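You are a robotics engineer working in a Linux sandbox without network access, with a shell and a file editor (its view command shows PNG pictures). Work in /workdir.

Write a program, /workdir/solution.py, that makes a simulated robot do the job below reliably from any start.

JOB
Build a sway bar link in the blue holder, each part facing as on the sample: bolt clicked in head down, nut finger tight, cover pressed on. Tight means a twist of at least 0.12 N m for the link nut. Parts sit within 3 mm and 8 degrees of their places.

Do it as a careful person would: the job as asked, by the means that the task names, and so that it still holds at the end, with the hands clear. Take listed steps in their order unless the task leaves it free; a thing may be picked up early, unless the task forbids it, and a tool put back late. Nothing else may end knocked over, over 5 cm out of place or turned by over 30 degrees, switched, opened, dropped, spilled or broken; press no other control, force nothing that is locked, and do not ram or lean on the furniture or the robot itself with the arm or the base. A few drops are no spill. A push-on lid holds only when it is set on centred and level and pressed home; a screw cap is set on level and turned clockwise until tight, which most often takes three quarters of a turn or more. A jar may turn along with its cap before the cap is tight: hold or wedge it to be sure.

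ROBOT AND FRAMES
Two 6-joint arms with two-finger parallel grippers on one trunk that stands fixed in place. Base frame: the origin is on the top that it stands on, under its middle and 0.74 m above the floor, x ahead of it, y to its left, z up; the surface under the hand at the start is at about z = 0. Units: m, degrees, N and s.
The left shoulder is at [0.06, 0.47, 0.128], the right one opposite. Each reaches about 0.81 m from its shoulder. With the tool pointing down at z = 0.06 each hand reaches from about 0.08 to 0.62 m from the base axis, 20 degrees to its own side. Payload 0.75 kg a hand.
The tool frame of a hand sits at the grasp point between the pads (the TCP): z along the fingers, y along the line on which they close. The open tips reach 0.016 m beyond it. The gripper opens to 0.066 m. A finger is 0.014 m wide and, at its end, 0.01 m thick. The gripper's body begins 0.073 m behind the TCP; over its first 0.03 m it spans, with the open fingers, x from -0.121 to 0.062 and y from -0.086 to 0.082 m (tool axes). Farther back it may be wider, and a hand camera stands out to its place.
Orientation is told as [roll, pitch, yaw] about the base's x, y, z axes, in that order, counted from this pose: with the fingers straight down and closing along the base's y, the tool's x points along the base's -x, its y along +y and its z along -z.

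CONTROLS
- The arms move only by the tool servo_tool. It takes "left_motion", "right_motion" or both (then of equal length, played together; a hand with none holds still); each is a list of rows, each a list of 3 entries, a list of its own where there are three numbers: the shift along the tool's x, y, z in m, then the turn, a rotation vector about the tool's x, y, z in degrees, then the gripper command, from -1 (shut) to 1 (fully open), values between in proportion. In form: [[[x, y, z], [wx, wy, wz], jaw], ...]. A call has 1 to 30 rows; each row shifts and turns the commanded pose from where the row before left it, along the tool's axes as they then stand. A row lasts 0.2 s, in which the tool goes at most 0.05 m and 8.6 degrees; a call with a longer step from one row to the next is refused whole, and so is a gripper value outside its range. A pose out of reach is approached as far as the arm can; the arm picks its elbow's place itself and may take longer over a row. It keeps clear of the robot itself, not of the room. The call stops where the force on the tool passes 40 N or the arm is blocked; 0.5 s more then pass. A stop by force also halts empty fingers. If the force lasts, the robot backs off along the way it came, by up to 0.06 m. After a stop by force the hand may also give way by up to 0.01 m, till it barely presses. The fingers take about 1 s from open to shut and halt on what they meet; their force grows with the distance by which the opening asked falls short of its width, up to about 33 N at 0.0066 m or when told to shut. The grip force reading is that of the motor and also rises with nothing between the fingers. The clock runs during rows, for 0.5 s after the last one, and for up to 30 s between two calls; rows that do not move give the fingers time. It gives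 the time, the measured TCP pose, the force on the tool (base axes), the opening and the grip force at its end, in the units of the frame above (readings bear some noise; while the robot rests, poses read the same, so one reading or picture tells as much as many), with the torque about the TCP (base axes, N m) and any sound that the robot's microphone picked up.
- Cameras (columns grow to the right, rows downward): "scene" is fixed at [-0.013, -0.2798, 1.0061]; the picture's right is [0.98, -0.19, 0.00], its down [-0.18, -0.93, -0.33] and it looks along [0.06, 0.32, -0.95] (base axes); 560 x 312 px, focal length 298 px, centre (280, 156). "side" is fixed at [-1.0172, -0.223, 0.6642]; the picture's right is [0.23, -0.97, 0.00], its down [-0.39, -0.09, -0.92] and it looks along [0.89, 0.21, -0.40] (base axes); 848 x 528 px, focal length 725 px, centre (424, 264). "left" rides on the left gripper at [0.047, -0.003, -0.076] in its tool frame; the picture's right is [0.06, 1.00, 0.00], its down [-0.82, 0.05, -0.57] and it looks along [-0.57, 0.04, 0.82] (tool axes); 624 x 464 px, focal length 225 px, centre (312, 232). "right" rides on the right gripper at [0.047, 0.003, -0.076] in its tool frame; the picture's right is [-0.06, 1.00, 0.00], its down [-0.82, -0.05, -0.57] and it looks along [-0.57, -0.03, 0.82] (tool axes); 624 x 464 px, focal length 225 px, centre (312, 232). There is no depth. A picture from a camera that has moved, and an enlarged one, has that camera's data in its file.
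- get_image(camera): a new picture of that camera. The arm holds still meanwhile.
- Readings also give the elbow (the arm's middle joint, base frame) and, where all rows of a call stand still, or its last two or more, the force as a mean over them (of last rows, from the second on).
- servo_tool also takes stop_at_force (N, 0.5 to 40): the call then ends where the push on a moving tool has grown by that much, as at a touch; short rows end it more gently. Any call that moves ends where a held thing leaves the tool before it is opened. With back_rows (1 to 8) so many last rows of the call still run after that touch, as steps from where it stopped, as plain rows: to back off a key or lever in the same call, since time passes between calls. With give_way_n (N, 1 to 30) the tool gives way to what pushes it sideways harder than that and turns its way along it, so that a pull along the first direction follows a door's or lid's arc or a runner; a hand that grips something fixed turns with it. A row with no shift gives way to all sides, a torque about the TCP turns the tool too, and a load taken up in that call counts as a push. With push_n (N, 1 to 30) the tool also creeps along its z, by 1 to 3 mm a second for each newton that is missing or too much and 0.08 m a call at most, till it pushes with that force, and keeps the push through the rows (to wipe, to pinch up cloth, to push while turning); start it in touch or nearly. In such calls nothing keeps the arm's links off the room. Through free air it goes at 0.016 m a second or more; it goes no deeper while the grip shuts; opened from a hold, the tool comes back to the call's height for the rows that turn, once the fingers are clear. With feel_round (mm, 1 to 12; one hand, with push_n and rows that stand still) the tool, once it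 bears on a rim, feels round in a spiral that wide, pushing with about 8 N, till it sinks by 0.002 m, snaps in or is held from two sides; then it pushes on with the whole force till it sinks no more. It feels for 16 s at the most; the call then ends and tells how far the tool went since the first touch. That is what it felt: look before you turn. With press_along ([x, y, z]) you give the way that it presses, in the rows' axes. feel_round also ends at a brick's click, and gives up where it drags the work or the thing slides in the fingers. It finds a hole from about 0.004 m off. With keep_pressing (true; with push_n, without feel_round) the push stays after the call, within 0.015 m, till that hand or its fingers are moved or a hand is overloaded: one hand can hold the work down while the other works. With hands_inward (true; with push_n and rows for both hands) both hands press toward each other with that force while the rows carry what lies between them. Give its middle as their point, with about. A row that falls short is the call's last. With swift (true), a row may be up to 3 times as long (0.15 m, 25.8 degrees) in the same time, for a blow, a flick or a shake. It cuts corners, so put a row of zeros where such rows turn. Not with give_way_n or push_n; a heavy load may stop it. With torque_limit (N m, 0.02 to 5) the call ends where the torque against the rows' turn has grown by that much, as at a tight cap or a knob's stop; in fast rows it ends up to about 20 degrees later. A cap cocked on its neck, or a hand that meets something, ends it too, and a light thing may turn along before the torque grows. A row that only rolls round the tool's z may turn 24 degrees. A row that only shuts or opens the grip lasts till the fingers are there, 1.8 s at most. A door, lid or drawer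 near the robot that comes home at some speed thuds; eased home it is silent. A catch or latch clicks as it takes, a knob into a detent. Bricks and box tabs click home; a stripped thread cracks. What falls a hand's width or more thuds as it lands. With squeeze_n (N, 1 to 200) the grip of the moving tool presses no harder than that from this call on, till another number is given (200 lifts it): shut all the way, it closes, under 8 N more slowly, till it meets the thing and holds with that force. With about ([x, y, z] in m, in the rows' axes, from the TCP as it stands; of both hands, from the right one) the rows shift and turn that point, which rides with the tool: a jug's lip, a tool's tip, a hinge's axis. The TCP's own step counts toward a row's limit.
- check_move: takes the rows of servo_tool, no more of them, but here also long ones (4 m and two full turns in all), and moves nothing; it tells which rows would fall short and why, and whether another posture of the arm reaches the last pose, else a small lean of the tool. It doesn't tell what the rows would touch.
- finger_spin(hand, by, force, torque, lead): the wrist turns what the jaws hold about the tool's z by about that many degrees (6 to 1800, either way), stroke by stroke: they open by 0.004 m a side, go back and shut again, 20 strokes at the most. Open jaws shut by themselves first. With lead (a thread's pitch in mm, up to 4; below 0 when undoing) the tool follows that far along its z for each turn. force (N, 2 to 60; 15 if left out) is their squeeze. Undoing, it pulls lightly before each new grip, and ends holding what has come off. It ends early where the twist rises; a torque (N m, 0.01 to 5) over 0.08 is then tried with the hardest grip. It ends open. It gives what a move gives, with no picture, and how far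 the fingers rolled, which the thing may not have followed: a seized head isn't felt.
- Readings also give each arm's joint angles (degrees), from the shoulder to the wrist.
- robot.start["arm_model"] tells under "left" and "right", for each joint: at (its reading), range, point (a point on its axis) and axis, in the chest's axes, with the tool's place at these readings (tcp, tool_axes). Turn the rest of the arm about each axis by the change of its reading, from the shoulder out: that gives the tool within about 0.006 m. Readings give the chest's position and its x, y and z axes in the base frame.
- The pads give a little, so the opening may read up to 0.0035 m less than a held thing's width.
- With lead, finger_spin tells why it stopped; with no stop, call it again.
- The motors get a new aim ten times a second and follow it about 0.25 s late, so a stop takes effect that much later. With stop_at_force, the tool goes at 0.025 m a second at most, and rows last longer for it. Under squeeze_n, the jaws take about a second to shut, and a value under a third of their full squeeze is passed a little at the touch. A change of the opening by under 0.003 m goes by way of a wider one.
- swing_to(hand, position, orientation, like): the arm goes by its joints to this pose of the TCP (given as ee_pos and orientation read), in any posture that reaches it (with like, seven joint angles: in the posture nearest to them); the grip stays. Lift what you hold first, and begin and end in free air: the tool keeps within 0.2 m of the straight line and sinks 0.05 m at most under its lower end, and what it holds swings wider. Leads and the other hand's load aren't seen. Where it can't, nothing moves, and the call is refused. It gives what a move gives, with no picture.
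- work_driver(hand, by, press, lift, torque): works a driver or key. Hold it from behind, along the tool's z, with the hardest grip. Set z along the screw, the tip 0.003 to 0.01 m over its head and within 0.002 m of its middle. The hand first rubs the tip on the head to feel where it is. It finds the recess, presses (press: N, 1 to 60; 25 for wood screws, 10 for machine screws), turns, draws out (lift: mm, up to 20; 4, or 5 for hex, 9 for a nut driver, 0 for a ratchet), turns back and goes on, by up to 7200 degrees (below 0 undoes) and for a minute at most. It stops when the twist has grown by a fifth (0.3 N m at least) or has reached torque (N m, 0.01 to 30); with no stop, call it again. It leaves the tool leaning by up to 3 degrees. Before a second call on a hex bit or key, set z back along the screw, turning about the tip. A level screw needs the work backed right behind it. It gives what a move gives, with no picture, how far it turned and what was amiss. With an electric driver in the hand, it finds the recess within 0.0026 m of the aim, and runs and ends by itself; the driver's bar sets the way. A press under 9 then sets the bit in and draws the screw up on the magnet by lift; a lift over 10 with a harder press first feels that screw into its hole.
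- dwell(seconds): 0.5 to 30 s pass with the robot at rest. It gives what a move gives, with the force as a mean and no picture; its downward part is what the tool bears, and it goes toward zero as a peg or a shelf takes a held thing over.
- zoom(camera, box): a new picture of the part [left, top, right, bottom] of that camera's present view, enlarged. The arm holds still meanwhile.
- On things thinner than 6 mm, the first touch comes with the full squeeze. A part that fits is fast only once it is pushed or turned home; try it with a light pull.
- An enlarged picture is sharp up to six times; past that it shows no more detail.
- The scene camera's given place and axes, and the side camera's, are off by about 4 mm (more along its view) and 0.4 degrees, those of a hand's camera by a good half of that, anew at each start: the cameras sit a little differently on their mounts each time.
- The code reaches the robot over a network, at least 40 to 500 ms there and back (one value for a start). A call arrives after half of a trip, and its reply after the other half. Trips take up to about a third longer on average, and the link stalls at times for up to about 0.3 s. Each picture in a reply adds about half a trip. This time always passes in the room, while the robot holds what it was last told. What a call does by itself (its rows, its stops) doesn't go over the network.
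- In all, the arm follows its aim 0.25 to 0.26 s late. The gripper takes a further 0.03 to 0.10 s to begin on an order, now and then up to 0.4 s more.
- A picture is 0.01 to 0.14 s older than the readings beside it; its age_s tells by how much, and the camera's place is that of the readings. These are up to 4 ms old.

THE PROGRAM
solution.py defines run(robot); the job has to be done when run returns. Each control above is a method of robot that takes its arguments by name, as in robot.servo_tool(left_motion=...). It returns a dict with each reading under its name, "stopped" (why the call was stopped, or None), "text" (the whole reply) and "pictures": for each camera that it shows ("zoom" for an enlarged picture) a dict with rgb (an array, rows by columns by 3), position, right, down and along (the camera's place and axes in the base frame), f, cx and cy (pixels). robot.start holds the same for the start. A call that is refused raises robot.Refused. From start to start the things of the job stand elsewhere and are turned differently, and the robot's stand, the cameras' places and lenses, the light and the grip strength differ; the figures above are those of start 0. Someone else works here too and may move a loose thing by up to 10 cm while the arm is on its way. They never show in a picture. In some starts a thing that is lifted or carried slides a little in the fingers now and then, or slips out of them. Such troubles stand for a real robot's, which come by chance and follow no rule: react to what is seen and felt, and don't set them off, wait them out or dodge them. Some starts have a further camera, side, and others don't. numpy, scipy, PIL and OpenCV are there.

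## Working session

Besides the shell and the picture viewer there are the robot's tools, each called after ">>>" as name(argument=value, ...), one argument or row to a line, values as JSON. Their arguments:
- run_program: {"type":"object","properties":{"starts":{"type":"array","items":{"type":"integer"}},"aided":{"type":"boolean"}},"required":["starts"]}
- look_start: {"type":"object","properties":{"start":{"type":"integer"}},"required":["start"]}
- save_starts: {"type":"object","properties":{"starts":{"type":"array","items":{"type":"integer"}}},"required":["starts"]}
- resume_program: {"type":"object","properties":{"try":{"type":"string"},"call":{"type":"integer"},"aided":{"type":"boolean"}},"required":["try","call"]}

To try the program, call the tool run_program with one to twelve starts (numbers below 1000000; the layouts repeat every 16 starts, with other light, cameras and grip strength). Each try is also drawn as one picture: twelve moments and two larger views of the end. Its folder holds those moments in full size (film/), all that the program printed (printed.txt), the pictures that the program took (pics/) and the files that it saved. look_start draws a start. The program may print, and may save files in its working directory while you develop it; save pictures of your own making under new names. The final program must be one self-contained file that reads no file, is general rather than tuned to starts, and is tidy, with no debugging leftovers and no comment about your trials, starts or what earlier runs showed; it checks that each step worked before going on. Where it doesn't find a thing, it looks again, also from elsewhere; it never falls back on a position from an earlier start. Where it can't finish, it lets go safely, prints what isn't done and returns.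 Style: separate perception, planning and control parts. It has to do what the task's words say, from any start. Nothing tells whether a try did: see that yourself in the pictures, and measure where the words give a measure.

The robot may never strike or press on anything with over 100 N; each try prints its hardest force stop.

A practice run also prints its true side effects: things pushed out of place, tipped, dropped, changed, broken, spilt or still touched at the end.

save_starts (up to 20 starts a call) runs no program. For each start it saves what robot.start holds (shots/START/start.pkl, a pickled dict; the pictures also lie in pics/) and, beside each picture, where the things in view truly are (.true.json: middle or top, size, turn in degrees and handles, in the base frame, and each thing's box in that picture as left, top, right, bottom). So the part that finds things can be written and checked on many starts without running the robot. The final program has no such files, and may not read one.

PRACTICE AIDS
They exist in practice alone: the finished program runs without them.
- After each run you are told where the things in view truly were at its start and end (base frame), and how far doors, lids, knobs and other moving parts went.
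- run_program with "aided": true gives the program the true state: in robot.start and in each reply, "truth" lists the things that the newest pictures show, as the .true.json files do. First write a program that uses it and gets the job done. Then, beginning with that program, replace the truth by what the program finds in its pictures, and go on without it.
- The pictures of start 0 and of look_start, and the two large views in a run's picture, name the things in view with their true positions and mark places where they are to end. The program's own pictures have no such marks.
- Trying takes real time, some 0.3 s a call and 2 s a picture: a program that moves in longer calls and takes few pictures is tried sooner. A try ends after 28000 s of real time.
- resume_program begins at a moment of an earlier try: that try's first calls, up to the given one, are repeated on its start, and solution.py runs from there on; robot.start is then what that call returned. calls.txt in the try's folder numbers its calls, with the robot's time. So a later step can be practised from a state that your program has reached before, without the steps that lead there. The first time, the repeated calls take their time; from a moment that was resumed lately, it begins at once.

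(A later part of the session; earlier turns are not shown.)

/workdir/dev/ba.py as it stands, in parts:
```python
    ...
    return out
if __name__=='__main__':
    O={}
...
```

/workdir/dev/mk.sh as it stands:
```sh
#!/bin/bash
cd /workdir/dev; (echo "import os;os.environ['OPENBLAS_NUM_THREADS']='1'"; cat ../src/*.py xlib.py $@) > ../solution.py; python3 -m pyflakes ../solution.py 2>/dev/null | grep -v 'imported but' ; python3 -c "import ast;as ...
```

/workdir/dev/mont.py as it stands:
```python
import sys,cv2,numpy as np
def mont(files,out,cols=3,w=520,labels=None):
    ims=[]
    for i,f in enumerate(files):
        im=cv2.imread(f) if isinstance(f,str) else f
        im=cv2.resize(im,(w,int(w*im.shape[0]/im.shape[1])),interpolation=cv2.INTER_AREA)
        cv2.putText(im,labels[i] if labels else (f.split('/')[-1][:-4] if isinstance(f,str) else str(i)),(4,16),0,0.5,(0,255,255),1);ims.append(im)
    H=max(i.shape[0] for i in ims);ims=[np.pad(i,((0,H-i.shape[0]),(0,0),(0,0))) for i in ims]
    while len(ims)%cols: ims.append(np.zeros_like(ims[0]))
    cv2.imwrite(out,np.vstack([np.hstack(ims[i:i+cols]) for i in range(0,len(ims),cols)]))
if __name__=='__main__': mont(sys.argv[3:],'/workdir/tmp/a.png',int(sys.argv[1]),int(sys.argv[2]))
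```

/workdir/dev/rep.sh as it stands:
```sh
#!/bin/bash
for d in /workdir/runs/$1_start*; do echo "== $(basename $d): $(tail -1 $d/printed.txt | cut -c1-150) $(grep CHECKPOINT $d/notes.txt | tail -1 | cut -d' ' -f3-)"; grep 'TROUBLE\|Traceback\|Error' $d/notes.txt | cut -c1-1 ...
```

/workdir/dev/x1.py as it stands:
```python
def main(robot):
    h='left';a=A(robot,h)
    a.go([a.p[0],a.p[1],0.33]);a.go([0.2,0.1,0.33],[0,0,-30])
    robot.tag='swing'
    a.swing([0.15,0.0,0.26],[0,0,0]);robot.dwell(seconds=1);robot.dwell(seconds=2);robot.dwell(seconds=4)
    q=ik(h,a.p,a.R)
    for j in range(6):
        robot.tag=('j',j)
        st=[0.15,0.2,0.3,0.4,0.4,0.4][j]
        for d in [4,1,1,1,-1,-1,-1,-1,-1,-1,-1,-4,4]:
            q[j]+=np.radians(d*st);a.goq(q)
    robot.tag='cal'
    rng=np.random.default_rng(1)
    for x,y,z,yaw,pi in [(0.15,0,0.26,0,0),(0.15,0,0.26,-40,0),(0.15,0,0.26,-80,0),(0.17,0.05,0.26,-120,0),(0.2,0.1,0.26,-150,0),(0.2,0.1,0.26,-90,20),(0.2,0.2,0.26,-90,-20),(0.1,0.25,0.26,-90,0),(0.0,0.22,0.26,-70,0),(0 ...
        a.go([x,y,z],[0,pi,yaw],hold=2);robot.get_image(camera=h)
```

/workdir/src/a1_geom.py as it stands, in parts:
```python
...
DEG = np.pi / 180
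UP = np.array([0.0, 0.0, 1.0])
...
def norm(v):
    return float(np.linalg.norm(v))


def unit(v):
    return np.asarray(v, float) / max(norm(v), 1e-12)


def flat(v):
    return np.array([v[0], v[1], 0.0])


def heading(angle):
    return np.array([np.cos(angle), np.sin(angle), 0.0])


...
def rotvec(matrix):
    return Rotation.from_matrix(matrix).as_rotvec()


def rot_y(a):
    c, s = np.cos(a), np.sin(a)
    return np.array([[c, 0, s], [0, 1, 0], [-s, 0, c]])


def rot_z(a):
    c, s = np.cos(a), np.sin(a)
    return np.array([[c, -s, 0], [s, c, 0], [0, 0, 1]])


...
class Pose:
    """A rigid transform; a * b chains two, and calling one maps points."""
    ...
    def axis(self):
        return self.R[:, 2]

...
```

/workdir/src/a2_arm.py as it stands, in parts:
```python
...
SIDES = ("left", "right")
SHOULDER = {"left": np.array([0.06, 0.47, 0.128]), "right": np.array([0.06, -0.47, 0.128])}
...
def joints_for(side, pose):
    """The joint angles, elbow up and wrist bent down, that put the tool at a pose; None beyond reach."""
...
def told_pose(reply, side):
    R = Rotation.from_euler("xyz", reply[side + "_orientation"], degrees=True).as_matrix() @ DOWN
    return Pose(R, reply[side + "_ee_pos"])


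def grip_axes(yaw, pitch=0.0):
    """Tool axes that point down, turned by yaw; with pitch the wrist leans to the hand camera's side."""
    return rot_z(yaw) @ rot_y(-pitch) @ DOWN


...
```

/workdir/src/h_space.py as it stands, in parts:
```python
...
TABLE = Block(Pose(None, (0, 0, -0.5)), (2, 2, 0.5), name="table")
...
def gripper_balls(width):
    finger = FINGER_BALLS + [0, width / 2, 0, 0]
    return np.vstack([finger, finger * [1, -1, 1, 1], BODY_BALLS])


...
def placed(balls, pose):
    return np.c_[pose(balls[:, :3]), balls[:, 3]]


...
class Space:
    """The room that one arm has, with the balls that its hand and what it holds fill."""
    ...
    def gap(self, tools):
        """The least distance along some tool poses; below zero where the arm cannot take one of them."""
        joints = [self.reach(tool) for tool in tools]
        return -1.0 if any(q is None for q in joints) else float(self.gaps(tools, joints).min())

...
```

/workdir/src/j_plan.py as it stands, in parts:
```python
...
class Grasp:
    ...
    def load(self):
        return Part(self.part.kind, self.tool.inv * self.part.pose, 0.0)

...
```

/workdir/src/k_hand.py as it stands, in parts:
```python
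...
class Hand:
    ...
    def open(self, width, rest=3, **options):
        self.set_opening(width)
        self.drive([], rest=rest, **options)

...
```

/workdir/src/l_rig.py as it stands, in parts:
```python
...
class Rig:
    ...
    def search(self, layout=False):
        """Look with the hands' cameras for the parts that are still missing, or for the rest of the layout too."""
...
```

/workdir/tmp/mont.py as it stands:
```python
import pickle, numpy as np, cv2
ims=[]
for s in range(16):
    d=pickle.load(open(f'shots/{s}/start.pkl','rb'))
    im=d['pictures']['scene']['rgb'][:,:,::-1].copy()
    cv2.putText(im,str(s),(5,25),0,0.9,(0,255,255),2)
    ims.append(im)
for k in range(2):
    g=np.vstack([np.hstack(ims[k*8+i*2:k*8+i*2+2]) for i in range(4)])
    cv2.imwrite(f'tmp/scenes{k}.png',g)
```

>>> run_program(
  starts=[91,93,94,95,96,102,103,105],
)

```text
start 91: the program ran to its end; ended at 1193 s after 646 calls; force stops 0; side effects: none; picture: runs/040_start91/film.png
truly, at the start (base frame, m): dished washer middle [0.095, 0.136, 0.023], turned -79.0 degrees; red bushing middle [0.199, 0.047, 0.01], turned -39.0 degrees; red bushing middle [0.095, -0.213, 0.029], turned -87.0 degrees; dished washer middle [0.228, -0.272, 0.018], turned -87.0 degrees; black spacer middle [0.122, 0.062, 0.028], turned 163.0 degrees; dished washer middle [0.16, -0.21, 0.023], turned -87.0 degrees; red bushing middle [0.221, -0.084, 0.01], turned 170.0 degrees; red bushing middle [0.158, 0.148, 0.029], turned -79.0 degrees; dished washer middle [0.019, 0.187, 0.018], turned -79.0 degrees; long link bolt middle [0.146, 0.211, 0.091], turned -79.0 degrees; link nut middle [0.098, -0.278, 0.023], turned -87.0 degrees; yellow nut cover middle [0.014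, -0.312, 0.009], turned -126.0 degrees; sample link middle [0.34, -0.14, 0.094], turned -90.0 degrees; sample sign middle [0.34, -0.265, 0.023], turned -90.0 degrees; nut board middle [0.161, -0.245, 0.013], turned -87.0 degrees; grease tube middle [0.54, 0.31, 0.075], turned -96.0 degrees
truly, at the end (base frame, m): dished washer middle [0.12, -0.051, 0.032], turned -88.0 degrees; red bushing middle [0.12, -0.051, 0.041], turned -44.0 degrees; red bushing middle [0.12, -0.05, 0.161], turned -107.0 degrees; dished washer middle [0.12, -0.05, 0.17], turned -68.0 degrees; black spacer middle [0.12, -0.05, 0.101], turned 143.0 degrees; dished washer middle [0.12, -0.05, 0.132], turned -53.0 degrees; red bushing middle [0.12, -0.05, 0.141], turned 156.0 degrees; red bushing middle [0.12, -0.05, 0.062], turned -77.0 degrees; dished washer middle [0.12, -0.049, 0.07], turned -62.0 degrees; long link bolt middle [0.12, -0.05, 0.104], turned -90.0 degrees; link nut middle [0.12, -0.05, 0.178], turned -119.0 degrees; yellow nut cover middle [0.12, -0.05, 0.183], turned 81.0 degrees; washer fluid jug middle [0.54, -0.52, 0.135], turned -82.0 degrees; sample sign middle [0.34, -0.265, 0.023], turned -90.0 degrees; nut board middle [0.161, -0.247, 0.013], turned -87.0 degrees; grease tube middle [0.54, 0.31, 0.075], turned -96.0 degrees
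The link is built: bolt clicked in, nut tight, cover pressed on.

start 93: the program ran to its end; ended at 314 s after 185 calls; force stops 0; side effects: none; picture: runs/040_start93/film.png
truly, at the start (base frame, m): dished washer middle [0.233, 0.13, 0.023], turned -92.0 degrees; red bushing middle [0.256, 0.005, 0.01], turned -126.0 degrees; red bushing middle [0.072, -0.188, 0.029], turned -95.0 degrees; dished washer middle [0.196, -0.263, 0.018], turned -95.0 degrees; black spacer middle [0.14, -0.095, 0.036], turned 139.0 degrees; dished washer middle [0.137, -0.193, 0.023], turned -95.0 degrees; red bushing middle [0.092, -0.344, 0.01], turned -20.0 degrees; red bushing middle [0.298, 0.128, 0.029], turned -92.0 degrees; dished washer middle [0.17, 0.197, 0.018], turned -92.0 degrees; long link bolt middle [0.3, 0.193, 0.091], turned -92.0 degrees; link nut middle [0.067, -0.253, 0.023], turned -95.0 degrees; yellow nut cover middle [0.203, 0.028, 0.009], turned 169.0 degrees; sample sign middle [0.34, -0.265, 0.023], turned -90.0 degrees; washer fluid jug middle [0.54, -0.52, 0.135], turned -82.0 degrees; sample link middle [0.34, -0.14, 0.094], turned -90.0 degrees; bolt board middle [0.234, 0.165, 0.017], turned -92.0 degrees
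truly, at the end (base frame, m): dished washer middle [0.233, 0.13, 0.023], turned -92.0 degrees; red bushing middle [0.256, 0.005, 0.01], turned -126.0 degrees; red bushing middle [0.072, -0.188, 0.029], turned -95.0 degrees; dished washer middle [0.196, -0.263, 0.018], turned -95.0 degrees; black spacer middle [0.14, -0.095, 0.036], turned 139.0 degrees; dished washer middle [0.12, -0.05, 0.033], turned -114.0 degrees; red bushing middle [0.092, -0.344, 0.01], turned -20.0 degrees; red bushing middle [0.298, 0.128, 0.029], turned -92.0 degrees; dished washer middle [0.17, 0.197, 0.018], turned -92.0 degrees; long link bolt middle [0.12, -0.05, 0.104], turned -150.0 degrees; link nut middle [0.067, -0.253, 0.023], turned -95.0 degrees; yellow nut cover middle [0.203, 0.028, 0.009], turned 169.0 degrees; washer fluid jug middle [0.54, -0.52, 0.135], turned -82.0 degrees; sample sign middle [0.34, -0.265, 0.023], turned -90.0 degrees; grease tube middle [0.54, 0.31, 0.075], turned -96.0 degrees; nut board middle [0.134, -0.228, 0.013], turned -95.0 degrees
Trying again: neither hand's camera can be brought to the place.
Trying again: neither hand's camera can be brought to the place.
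Trying again: neither hand's camera can be brought to the place.
Trying again: neither hand's camera can be brought to the place.
Trying again: neither hand's camera can be brought to the place.
Trying again: neither hand's camera can be brought to the place.
Trying again: neither hand's camera can be brought to the place.
Trying again: neither hand's camera can be brought to the place.
Trying again: neither hand's camera can be brought to the place.
Stopped, because neither hand's camera can be brought to the place. Not done: bushing, bushing, washer, spacer, washer, bushing, bushing, washer, nut, cover

start 94: the program ran to its end; ended at 703 s after 385 calls; force stops 1, the hardest at 40 N; side effects: none; picture: runs/040_start94/film.png
truly, at the start (base frame, m): dished washer middle [0.266, 0.187, 0.023], turned -51.0 degrees; red bushing middle [0.072, 0.319, 0.01], turned 166.0 degrees; red bushing middle [0.018, -0.165, 0.029], turned -101.0 degrees; dished washer middle [0.132, -0.255, 0.018], turned -101.0 degrees; black spacer middle [0.14, -0.015, 0.036], turned 151.0 degrees; dished washer middle [0.081, -0.178, 0.023], turned -101.0 degrees; red bushing middle [0.114, -0.071, 0.01], turned -174.0 degrees; red bushing middle [0.317, 0.227, 0.029], turned -51.0 degrees; dished washer middle [0.175, 0.197, 0.018], turned -51.0 degrees; long link bolt middle [0.277, 0.278, 0.091], turned -51.0 degrees; link nut middle [0.005, -0.229, 0.023], turned -101.0 degrees; yellow nut cover middle [0.222, -0.174, 0.009], turned 76.0 degrees; sample link middle [0.34, -0.09, 0.094], turned -90.0 degrees; sample sign middle [0.34, -0.215, 0.023], turned -90.0 degrees; bolt board middle [0.245, 0.214, 0.017], turned -51.0 degrees; nut board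 middle [0.074, -0.212, 0.013], turned -101.0 degrees
truly, at the end (base frame, m): dished washer middle [0.266, 0.187, 0.023], turned -51.0 degrees; red bushing middle [0.072, 0.319, 0.01], turned 166.0 degrees; red bushing middle [0.113, 0.007, 0.063], turned -120.0 degrees; dished washer middle [0.11, 0.009, 0.071], turned -95.0 degrees; black spacer middle [0.173, -0.004, 0.013], turned 90.0 degrees; dished washer middle [0.118, 0.002, 0.034], turned -128.0 degrees; red bushing middle [0.116, 0.003, 0.043], turned 163.0 degrees; red bushing middle [0.317, 0.227, 0.029], turned -51.0 degrees; dished washer middle [0.175, 0.197, 0.018], turned -51.0 degrees; long link bolt middle [0.104, 0.014, 0.103], turned -91.0 degrees; link nut middle [0.004, -0.23, 0.023], turned -102.0 degrees; yellow nut cover middle [0.222, -0.174, 0.009], turned 76.0 degrees; washer fluid jug middle [0.54, -0.47, 0.135], turned -82.0 degrees; grease tube middle [0.54, 0.36, 0.075], turned -96.0 degrees; sample sign middle [0.34, -0.215, 0.023], turned -90.0 degrees; bolt board middle [0.245, 0.214, 0.017], turned -51.0 degrees
Trying again: the spacer has turned in the fingers.
Trying again: the spacer has turned in the fingers.
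Trying again: the top of the link is not seen.
Trying again: the left arm was stopped: stopped in row 1 (left hand): the force on the tool passed its limit at 40 N (the readings are from after the stop); the commanded pose is now the measured one.
Trying again: the spacer is not seen in the fingers.
Trying again: the spacer is not seen in the fingers.
Trying again: the spacer is not seen in its place.
Trying again: a spacer is not where it was seen.
Trying again: a spacer is not where it was seen.
Stopped, because a spacer is not where it was seen. Not done: spacer, washer, bushing, bushing, washer, nut, cover

start 95: the program ran to its end; ended at 627 s after 387 calls; force stops 0; side effects: none; picture: runs/040_start95/film.png
truly, at the start (base frame, m): dished washer middle [0.183, 0.255, 0.023], turned -94.0 degrees; red bushing middle [0.0, 0.246, 0.01], turned 46.0 degrees; red bushing middle [-0.019, -0.099, 0.029], turned -91.0 degrees; dished washer middle [0.11, -0.165, 0.018], turned -91.0 degrees; black spacer middle [0.05, 0.343, 0.008], turned 85.0 degrees; dished washer middle [0.046, -0.099, 0.023], turned -91.0 degrees; red bushing middle [0.264, -0.066, 0.01], turned -160.0 degrees; red bushing middle [0.248, 0.25, 0.029], turned -94.0 degrees; dished washer middle [0.124, 0.325, 0.018], turned -94.0 degrees; long link bolt middle [0.253, 0.315, 0.091], turned -94.0 degrees; link nut middle [-0.02, -0.164, 0.023], turned -91.0 degrees; yellow nut cover middle [-0.02, -0.27, 0.009], turned 90.0 degrees; sample link middle [0.34, -0.04, 0.094], turned -90.0 degrees; sample sign middle [0.34, -0.165, 0.023], turned -90.0 degrees; bolt board middle [0.186, 0.29, 0.017], turned -94.0 degrees; grease tube middle [0.54, 0.41, 0.075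], turned -96.0 degrees
truly, at the end (base frame, m): dished washer middle [0.121, 0.05, 0.033], turned -110.0 degrees; red bushing middle [0.12, 0.05, 0.041], turned 49.0 degrees; red bushing middle [-0.019, -0.099, 0.029], turned -91.0 degrees; dished washer middle [0.11, -0.165, 0.018], turned -91.0 degrees; black spacer middle [0.05, 0.343, 0.008], turned 85.0 degrees; dished washer middle [0.046, -0.099, 0.023], turned -91.0 degrees; red bushing middle [0.264, -0.066, 0.01], turned -160.0 degrees; red bushing middle [0.12, 0.05, 0.062], turned -131.0 degrees; dished washer middle [0.12, 0.05, 0.071], turned -110.0 degrees; long link bolt middle [0.12, 0.05, 0.104], turned -151.0 degrees; link nut middle [-0.02, -0.164, 0.023], turned -91.0 degrees; yellow nut cover middle [-0.02, -0.27, 0.009], turned 90.0 degrees; washer fluid jug middle [0.54, -0.42, 0.135], turned -82.0 degrees; bolt board middle [0.186, 0.29, 0.017], turned -94.0 degrees; grease tube middle [0.54, 0.41, 0.075], turned -96.0 degrees; sample sign middle [0.34, -0.165, 0.023], turned -90.0 degrees
Trying again: neither hand can get at a spacer.
Trying again: neither hand can get at a spacer.
Trying again: neither hand can get at a spacer.
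Trying again: neither hand can get at a spacer.
Trying again: neither hand can get at a spacer.
Trying again: neither hand can get at a spacer.
Trying again: neither hand can get at a spacer.
Trying again: neither hand can get at a spacer.
Trying again: neither hand can get at a spacer.
Stopped, because neither hand can get at a spacer. Not done: spacer, washer, bushing, bushing, washer, nut, cover

start 96: the program ran to its end; ended at 1365 s after 864 calls; force stops 0; side effects: none; picture: runs/040_start96/film.png
truly, at the start (base frame, m): dished washer middle [0.058, 0.124, 0.023], turned -73.0 degrees; red bushing middle [-0.071, 0.221, 0.014], turned -158.0 degrees; red bushing middle [0.008, -0.259, 0.029], turned -66.0 degrees; dished washer middle [0.153, -0.267, 0.018], turned -66.0 degrees; black spacer middle [0.097, -0.028, 0.036], turned 175.0 degrees; dished washer middle [0.068, -0.233, 0.023], turned -66.0 degrees; red bushing middle [0.056, -0.181, 0.01], turned 121.0 degrees; red bushing middle [0.12, 0.143, 0.029], turned -73.0 degrees; dished washer middle [-0.023, 0.167, 0.018], turned -73.0 degrees; long link bolt middle [0.101, 0.205, 0.091], turned -73.0 degrees; link nut middle [0.034, -0.319, 0.023], turned -66.0 degrees; yellow nut cover middle [0.074, -0.344, 0.018], turned -62.0 degrees; sample link middle [0.29, -0.14, 0.094], turned -90.0 degrees; sample sign middle [0.29, -0.265, 0.023], turned -90.0 degrees; bolt board middle [0.048, 0.158, 0.017], turned -73.0 degrees; washer fluid jug middle [0.49, -0.52, 0.135], turned -82.0 degrees
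truly, at the end (base frame, m): dished washer middle [0.07, -0.051, 0.132], turned -67.0 degrees; red bushing middle [0.07, -0.05, 0.141], turned -86.0 degrees; red bushing middle [0.07, -0.05, 0.062], turned -103.0 degrees; dished washer middle [0.071, -0.05, 0.07], turned -42.0 degrees; black spacer middle [0.07, -0.049, 0.101], turned -9.0 degrees; dished washer middle [0.07, -0.05, 0.032], turned -60.0 degrees; red bushing middle [0.071, -0.05, 0.041], turned 130.0 degrees; red bushing middle [0.069, -0.05, 0.161], turned -76.0 degrees; dished washer middle [0.069, -0.05, 0.17], turned -54.0 degrees; long link bolt middle [0.07, -0.05, 0.104], turned -91.0 degrees; link nut middle [0.07, -0.05, 0.178], turned -162.0 degrees; yellow nut cover middle [0.074, -0.344, 0.018], turned -62.0 degrees; washer fluid jug middle [0.49, -0.52, 0.135], turned -82.0 degrees; sample sign middle [0.29, -0.265, 0.023], turned -90.0 degrees; grease tube middle [0.49, 0.31, 0.075], turned -96.0 degrees; nut board middle [0.082, -0.265, 0.013], turned -66.0 degrees
Trying again: the spacer has turned in the fingers.
Trying again: the spacer has turned in the fingers.
Trying again: the spacer has turned in the fingers.
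Trying again: the spacer has turned in the fingers.
Trying again: the spacer has turned in the fingers.
Trying again: the spacer has turned in the fingers.
Trying again: the right arm finds no free way.
Trying again: the left arm was stopped: out of reach.
Trying again: neither hand's camera can be brought to the place.
Trying again: neither hand's camera can be brought to the place.
Trying again: neither hand's camera can be brought to the place.
Trying again: neither hand's camera can be brought to the place.
Trying again: neither hand's camera can be brought to the place.
Trying again: neither hand's camera can be brought to the place.
Trying again: neither hand's camera can be brought to the place.
Trying again: neither hand's camera can be brought to the place.
Trying again: neither hand's camera can be brought to the place.
Stopped, because neither hand's camera can be brought to the place. Not done: cover

start 102: the program ran to its end; ended at 1303 s after 760 calls; force stops 0; side effects: none; picture: runs/040_start102/film.png
truly, at the start (base frame, m): dished washer middle [0.152, 0.252, 0.023], turned -72.0 degrees; red bushing middle [0.091, 0.324, 0.019], turned 157.0 degrees; red bushing middle [0.1, -0.074, 0.029], turned -95.0 degrees; dished washer middle [0.223, -0.151, 0.018], turned -95.0 degrees; black spacer middle [0.133, 0.02, 0.036], turned -49.0 degrees; dished washer middle [0.164, -0.08, 0.023], turned -95.0 degrees; red bushing middle [0.039, -0.249, 0.01], turned -164.0 degrees; red bushing middle [0.214, 0.271, 0.029], turned -72.0 degrees; dished washer middle [0.071, 0.294, 0.018], turned -72.0 degrees; long link bolt middle [0.194, 0.333, 0.091], turned -72.0 degrees; link nut middle [0.094, -0.139, 0.023], turned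 -95.0 degrees; yellow nut cover middle [-0.022, -0.108, 0.009], turned -88.0 degrees; sample link middle [0.34, -0.04, 0.094], turned -90.0 degrees; sample sign middle [0.34, -0.165, 0.023], turned -90.0 degrees; nut board middle [0.161, -0.115, 0.013], turned -95.0 degrees; grease tube middle [0.54, 0.41, 0.075], turned -96.0 degrees
truly, at the end (base frame, m): dished washer middle [0.12, 0.05, 0.032], turned -108.0 degrees; red bushing middle [0.12, 0.05, 0.141], turned 147.0 degrees; red bushing middle [0.12, 0.05, 0.161], turned -93.0 degrees; dished washer middle [0.12, 0.05, 0.17], turned -87.0 degrees; black spacer middle [0.12, 0.05, 0.101], turned -115.0 degrees; dished washer middle [0.119, 0.05, 0.132], turned -132.0 degrees; red bushing middle [0.12, 0.05, 0.041], turned 178.0 degrees; red bushing middle [0.12, 0.05, 0.062], turned -101.0 degrees; dished washer middle [0.119, 0.05, 0.07], turned 156.0 degrees; long link bolt middle [0.12, 0.05, 0.104], turned -91.0 degrees; link nut middle [0.12, 0.05, 0.178], turned -110.0 degrees; yellow nut cover middle [0.12, 0.05, 0.183], turned -142.0 degrees; washer fluid jug middle [0.54, -0.42, 0.135], turned -82.0 degrees; bolt board middle [0.141, 0.286, 0.017], turned -72.0 degrees; grease tube middle [0.54, 0.41, 0.075], turned -96.0 degrees; sample sign middle [0.34, -0.165, 0.023], turned -90.0 degrees
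Trying again: a spacer is not where it was seen.
The link is built: bolt clicked in, nut tight, cover pressed on.

start 103: the program ran to its end; ended at 1607 s after 857 calls; force stops 0; side effects: none; picture: runs/040_start103/film.png
truly, at the start (base frame, m): dished washer middle [0.192, 0.128, 0.023], turned -70.0 degrees; red bushing middle [0.087, 0.22, 0.013], turned -145.0 degrees; red bushing middle [0.046, -0.245, 0.029], turned -108.0 degrees; dished washer middle [0.15, -0.346, 0.018], turned -108.0 degrees; black spacer middle [0.215, -0.086, 0.028], turned 139.0 degrees; dished washer middle [0.108, -0.265, 0.023], turned -108.0 degrees; red bushing middle [0.091, -0.087, 0.018], turned 58.0 degrees; red bushing middle [0.253, 0.15, 0.029], turned -70.0 degrees; dished washer middle [0.108, 0.167, 0.018], turned -70.0 degrees; long link bolt middle [0.231, 0.211, 0.091], turned -70.0 degrees; link nut middle [0.026, -0.307, 0.023], turned -108.0 degrees; yellow nut cover middle [0.115, -0.155, 0.009], turned 145.0 degrees; sample sign middle [0.29, -0.265, 0.023], turned -90.0 degrees; sample link middle [0.29, -0.14, 0.094], turned -90.0 degrees; washer fluid jug middle [0.49, -0.52, 0.135], turned -82.0 degrees; bolt board middle [0.18, 0.161, 0.017], turned -70.0 degrees
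truly, at the end (base frame, m): dished washer middle [0.07, -0.05, 0.032], turned -63.0 degrees; red bushing middle [0.07, -0.05, 0.141], turned -38.0 degrees; red bushing middle [0.07, -0.05, 0.161], turned -120.0 degrees; dished washer middle [0.07, -0.05, 0.17], turned -81.0 degrees; black spacer middle [0.07, -0.05, 0.101], turned -139.0 degrees; dished washer middle [0.07, -0.05, 0.132], turned -127.0 degrees; red bushing middle [0.07, -0.05, 0.041], turned 164.0 degrees; red bushing middle [0.071, -0.05, 0.062], turned -94.0 degrees; dished washer middle [0.069, -0.05, 0.07], turned -86.0 degrees; long link bolt middle [0.07, -0.05, 0.104], turned -89.0 degrees; link nut middle [0.07, -0.05, 0.178], turned -172.0 degrees; yellow nut cover middle [0.07, -0.05, 0.183], turned 161.0 degrees; washer fluid jug middle [0.49, -0.52, 0.135], turned -82.0 degrees; sample sign middle [0.29, -0.265, 0.023], turned -90.0 degrees; grease tube middle [0.49, 0.31, 0.075], turned -96.0 degrees; nut board middle [0.098, -0.301, 0.013], turned -107.0 degrees
The link is built: bolt clicked in, nut tight, cover pressed on.

start 105: the program ran to its end; ended at 1410 s after 732 calls; force stops 0; side effects: none; picture: runs/040_start105/film.png
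truly, at the start (base frame, m): dished washer middle [0.125, 0.144, 0.023], turned -60.0 degrees; red bushing middle [0.273, 0.05, 0.01], turned 171.0 degrees; red bushing middle [0.032, -0.17, 0.029], turned -109.0 degrees; dished washer middle [0.132, -0.274, 0.018], turned -109.0 degrees; black spacer middle [0.219, -0.094, 0.028], turned -145.0 degrees; dished washer middle [0.093, -0.191, 0.023], turned -109.0 degrees; red bushing middle [0.098, 0.046, 0.01], turned 55.0 degrees; red bushing middle [0.181, 0.177, 0.029], turned -60.0 degrees; dished washer middle [0.036, 0.168, 0.018], turned -60.0 degrees; long link bolt middle [0.149, 0.233, 0.091], turned -60.0 degrees; link nut middle [0.01, -0.231, 0.023], turned -109.0 degrees; yellow nut cover middle [0.254, -0.148, 0.009], turned 23.0 degrees; sample link middle [0.34, -0.14, 0.094], turned -90.0 degrees; sample sign middle [0.34, -0.265, 0.023], turned -90.0 degrees; bolt board middle [0.108, 0.175, 0.017], turned -60.0 degrees; nut board middle [0.081, -0.224, 0.013], turned -109.0 degrees
truly, at the end (base frame, m): dished washer middle [0.12, -0.05, 0.132], turned -62.0 degrees; red bushing middle [0.12, -0.05, 0.041], turned -174.0 degrees; red bushing middle [0.12, -0.05, 0.062], turned -149.0 degrees; dished washer middle [0.119, -0.05, 0.07], turned -98.0 degrees; black spacer middle [0.12, -0.05, 0.101], turned -127.0 degrees; dished washer middle [0.12, -0.05, 0.033], turned -129.0 degrees; red bushing middle [0.12, -0.05, 0.141], turned 53.0 degrees; red bushing middle [0.12, -0.051, 0.162], turned -77.0 degrees; dished washer middle [0.12, -0.049, 0.17], turned -53.0 degrees; long link bolt middle [0.12, -0.05, 0.104], turned -151.0 degrees; link nut middle [0.12, -0.05, 0.178], turned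 -155.0 degrees; yellow nut cover middle [0.12, -0.05, 0.183], turned -64.0 degrees; washer fluid jug middle [0.54, -0.52, 0.135], turned -82.0 degrees; sample sign middle [0.34, -0.265, 0.023], turned -90.0 degrees; grease tube middle [0.54, 0.31, 0.075], turned -96.0 degrees; sample link middle [0.34, -0.14, 0.094], turned -90.0 degrees
Trying again: a bushing is not where it was seen.
The link is built: bolt clicked in, nut tight, cover pressed on.
```

```bash
cd /workdir/dev; ./rep.sh 040
```

```text
== 040_start102: The link is built: bolt clicked in, nut tight, cover pressed on. held cover t=1260
[256] a spacer is not where it was seen
== 040_start103: The link is built: bolt clicked in, nut tight, cover pressed on. held cover t=1550
== 040_start105: The link is built: bolt clicked in, nut tight, cover pressed on. held cover t=1365
[352] a bushing is not where it was seen
== 040_start91: The link is built: bolt clicked in, nut tight, cover pressed on. held cover t=1145
== 040_start93: Stopped, because neither hand's camera can be brought to the place. Not done: bushing, bushing, washer, spacer, washer, bushing, bushing, washer, nut, step 2 t=244
[110] neither hand's camera can be brought to the place
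[121] neither hand's camera can be brought to the place
[129] neither hand's camera can be brought to the place
[137] neither hand's camera can be brought to the place
[145] neither hand's camera can be brought to the place
[153] neither hand's camera can be brought to the place
== 040_start94: Stopped, because a spacer is not where it was seen. Not done: spacer, washer, bushing, bushing, washer, nut, cover held spacer t=572
[242] the spacer has turned in the fingers
[245] the spacer has turned in the fingers
[249] the top of the link is not seen
[267] the left arm was stopped: stopped in row 1 (left hand): the force on the tool passed its limit at 40 N (the readings are from after the 
[271] the spacer is not seen in the fingers
[274] the spacer is not seen in the fingers
== 040_start95: Stopped, because neither hand can get at a spacer. Not done: spacer, washer, bushing, bushing, washer, nut, cover step 5 t=413
[249] neither hand can get at a spacer
[264] neither hand can get at a spacer
[279] neither hand can get at a spacer
[294] neither hand can get at a spacer
[309] neither hand can get at a spacer
[324] neither hand can get at a spacer
== 040_start96: Stopped, because neither hand's camera can be brought to the place. Not done: cover step 11 t=1318
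[223] the spacer has turned in the fingers
[226] the spacer has turned in the fingers
[229] the spacer has turned in the fingers
[263] the spacer has turned in the fingers
[286] the spacer has turned in the fingers
[296] the spacer has turned in the fingers
```

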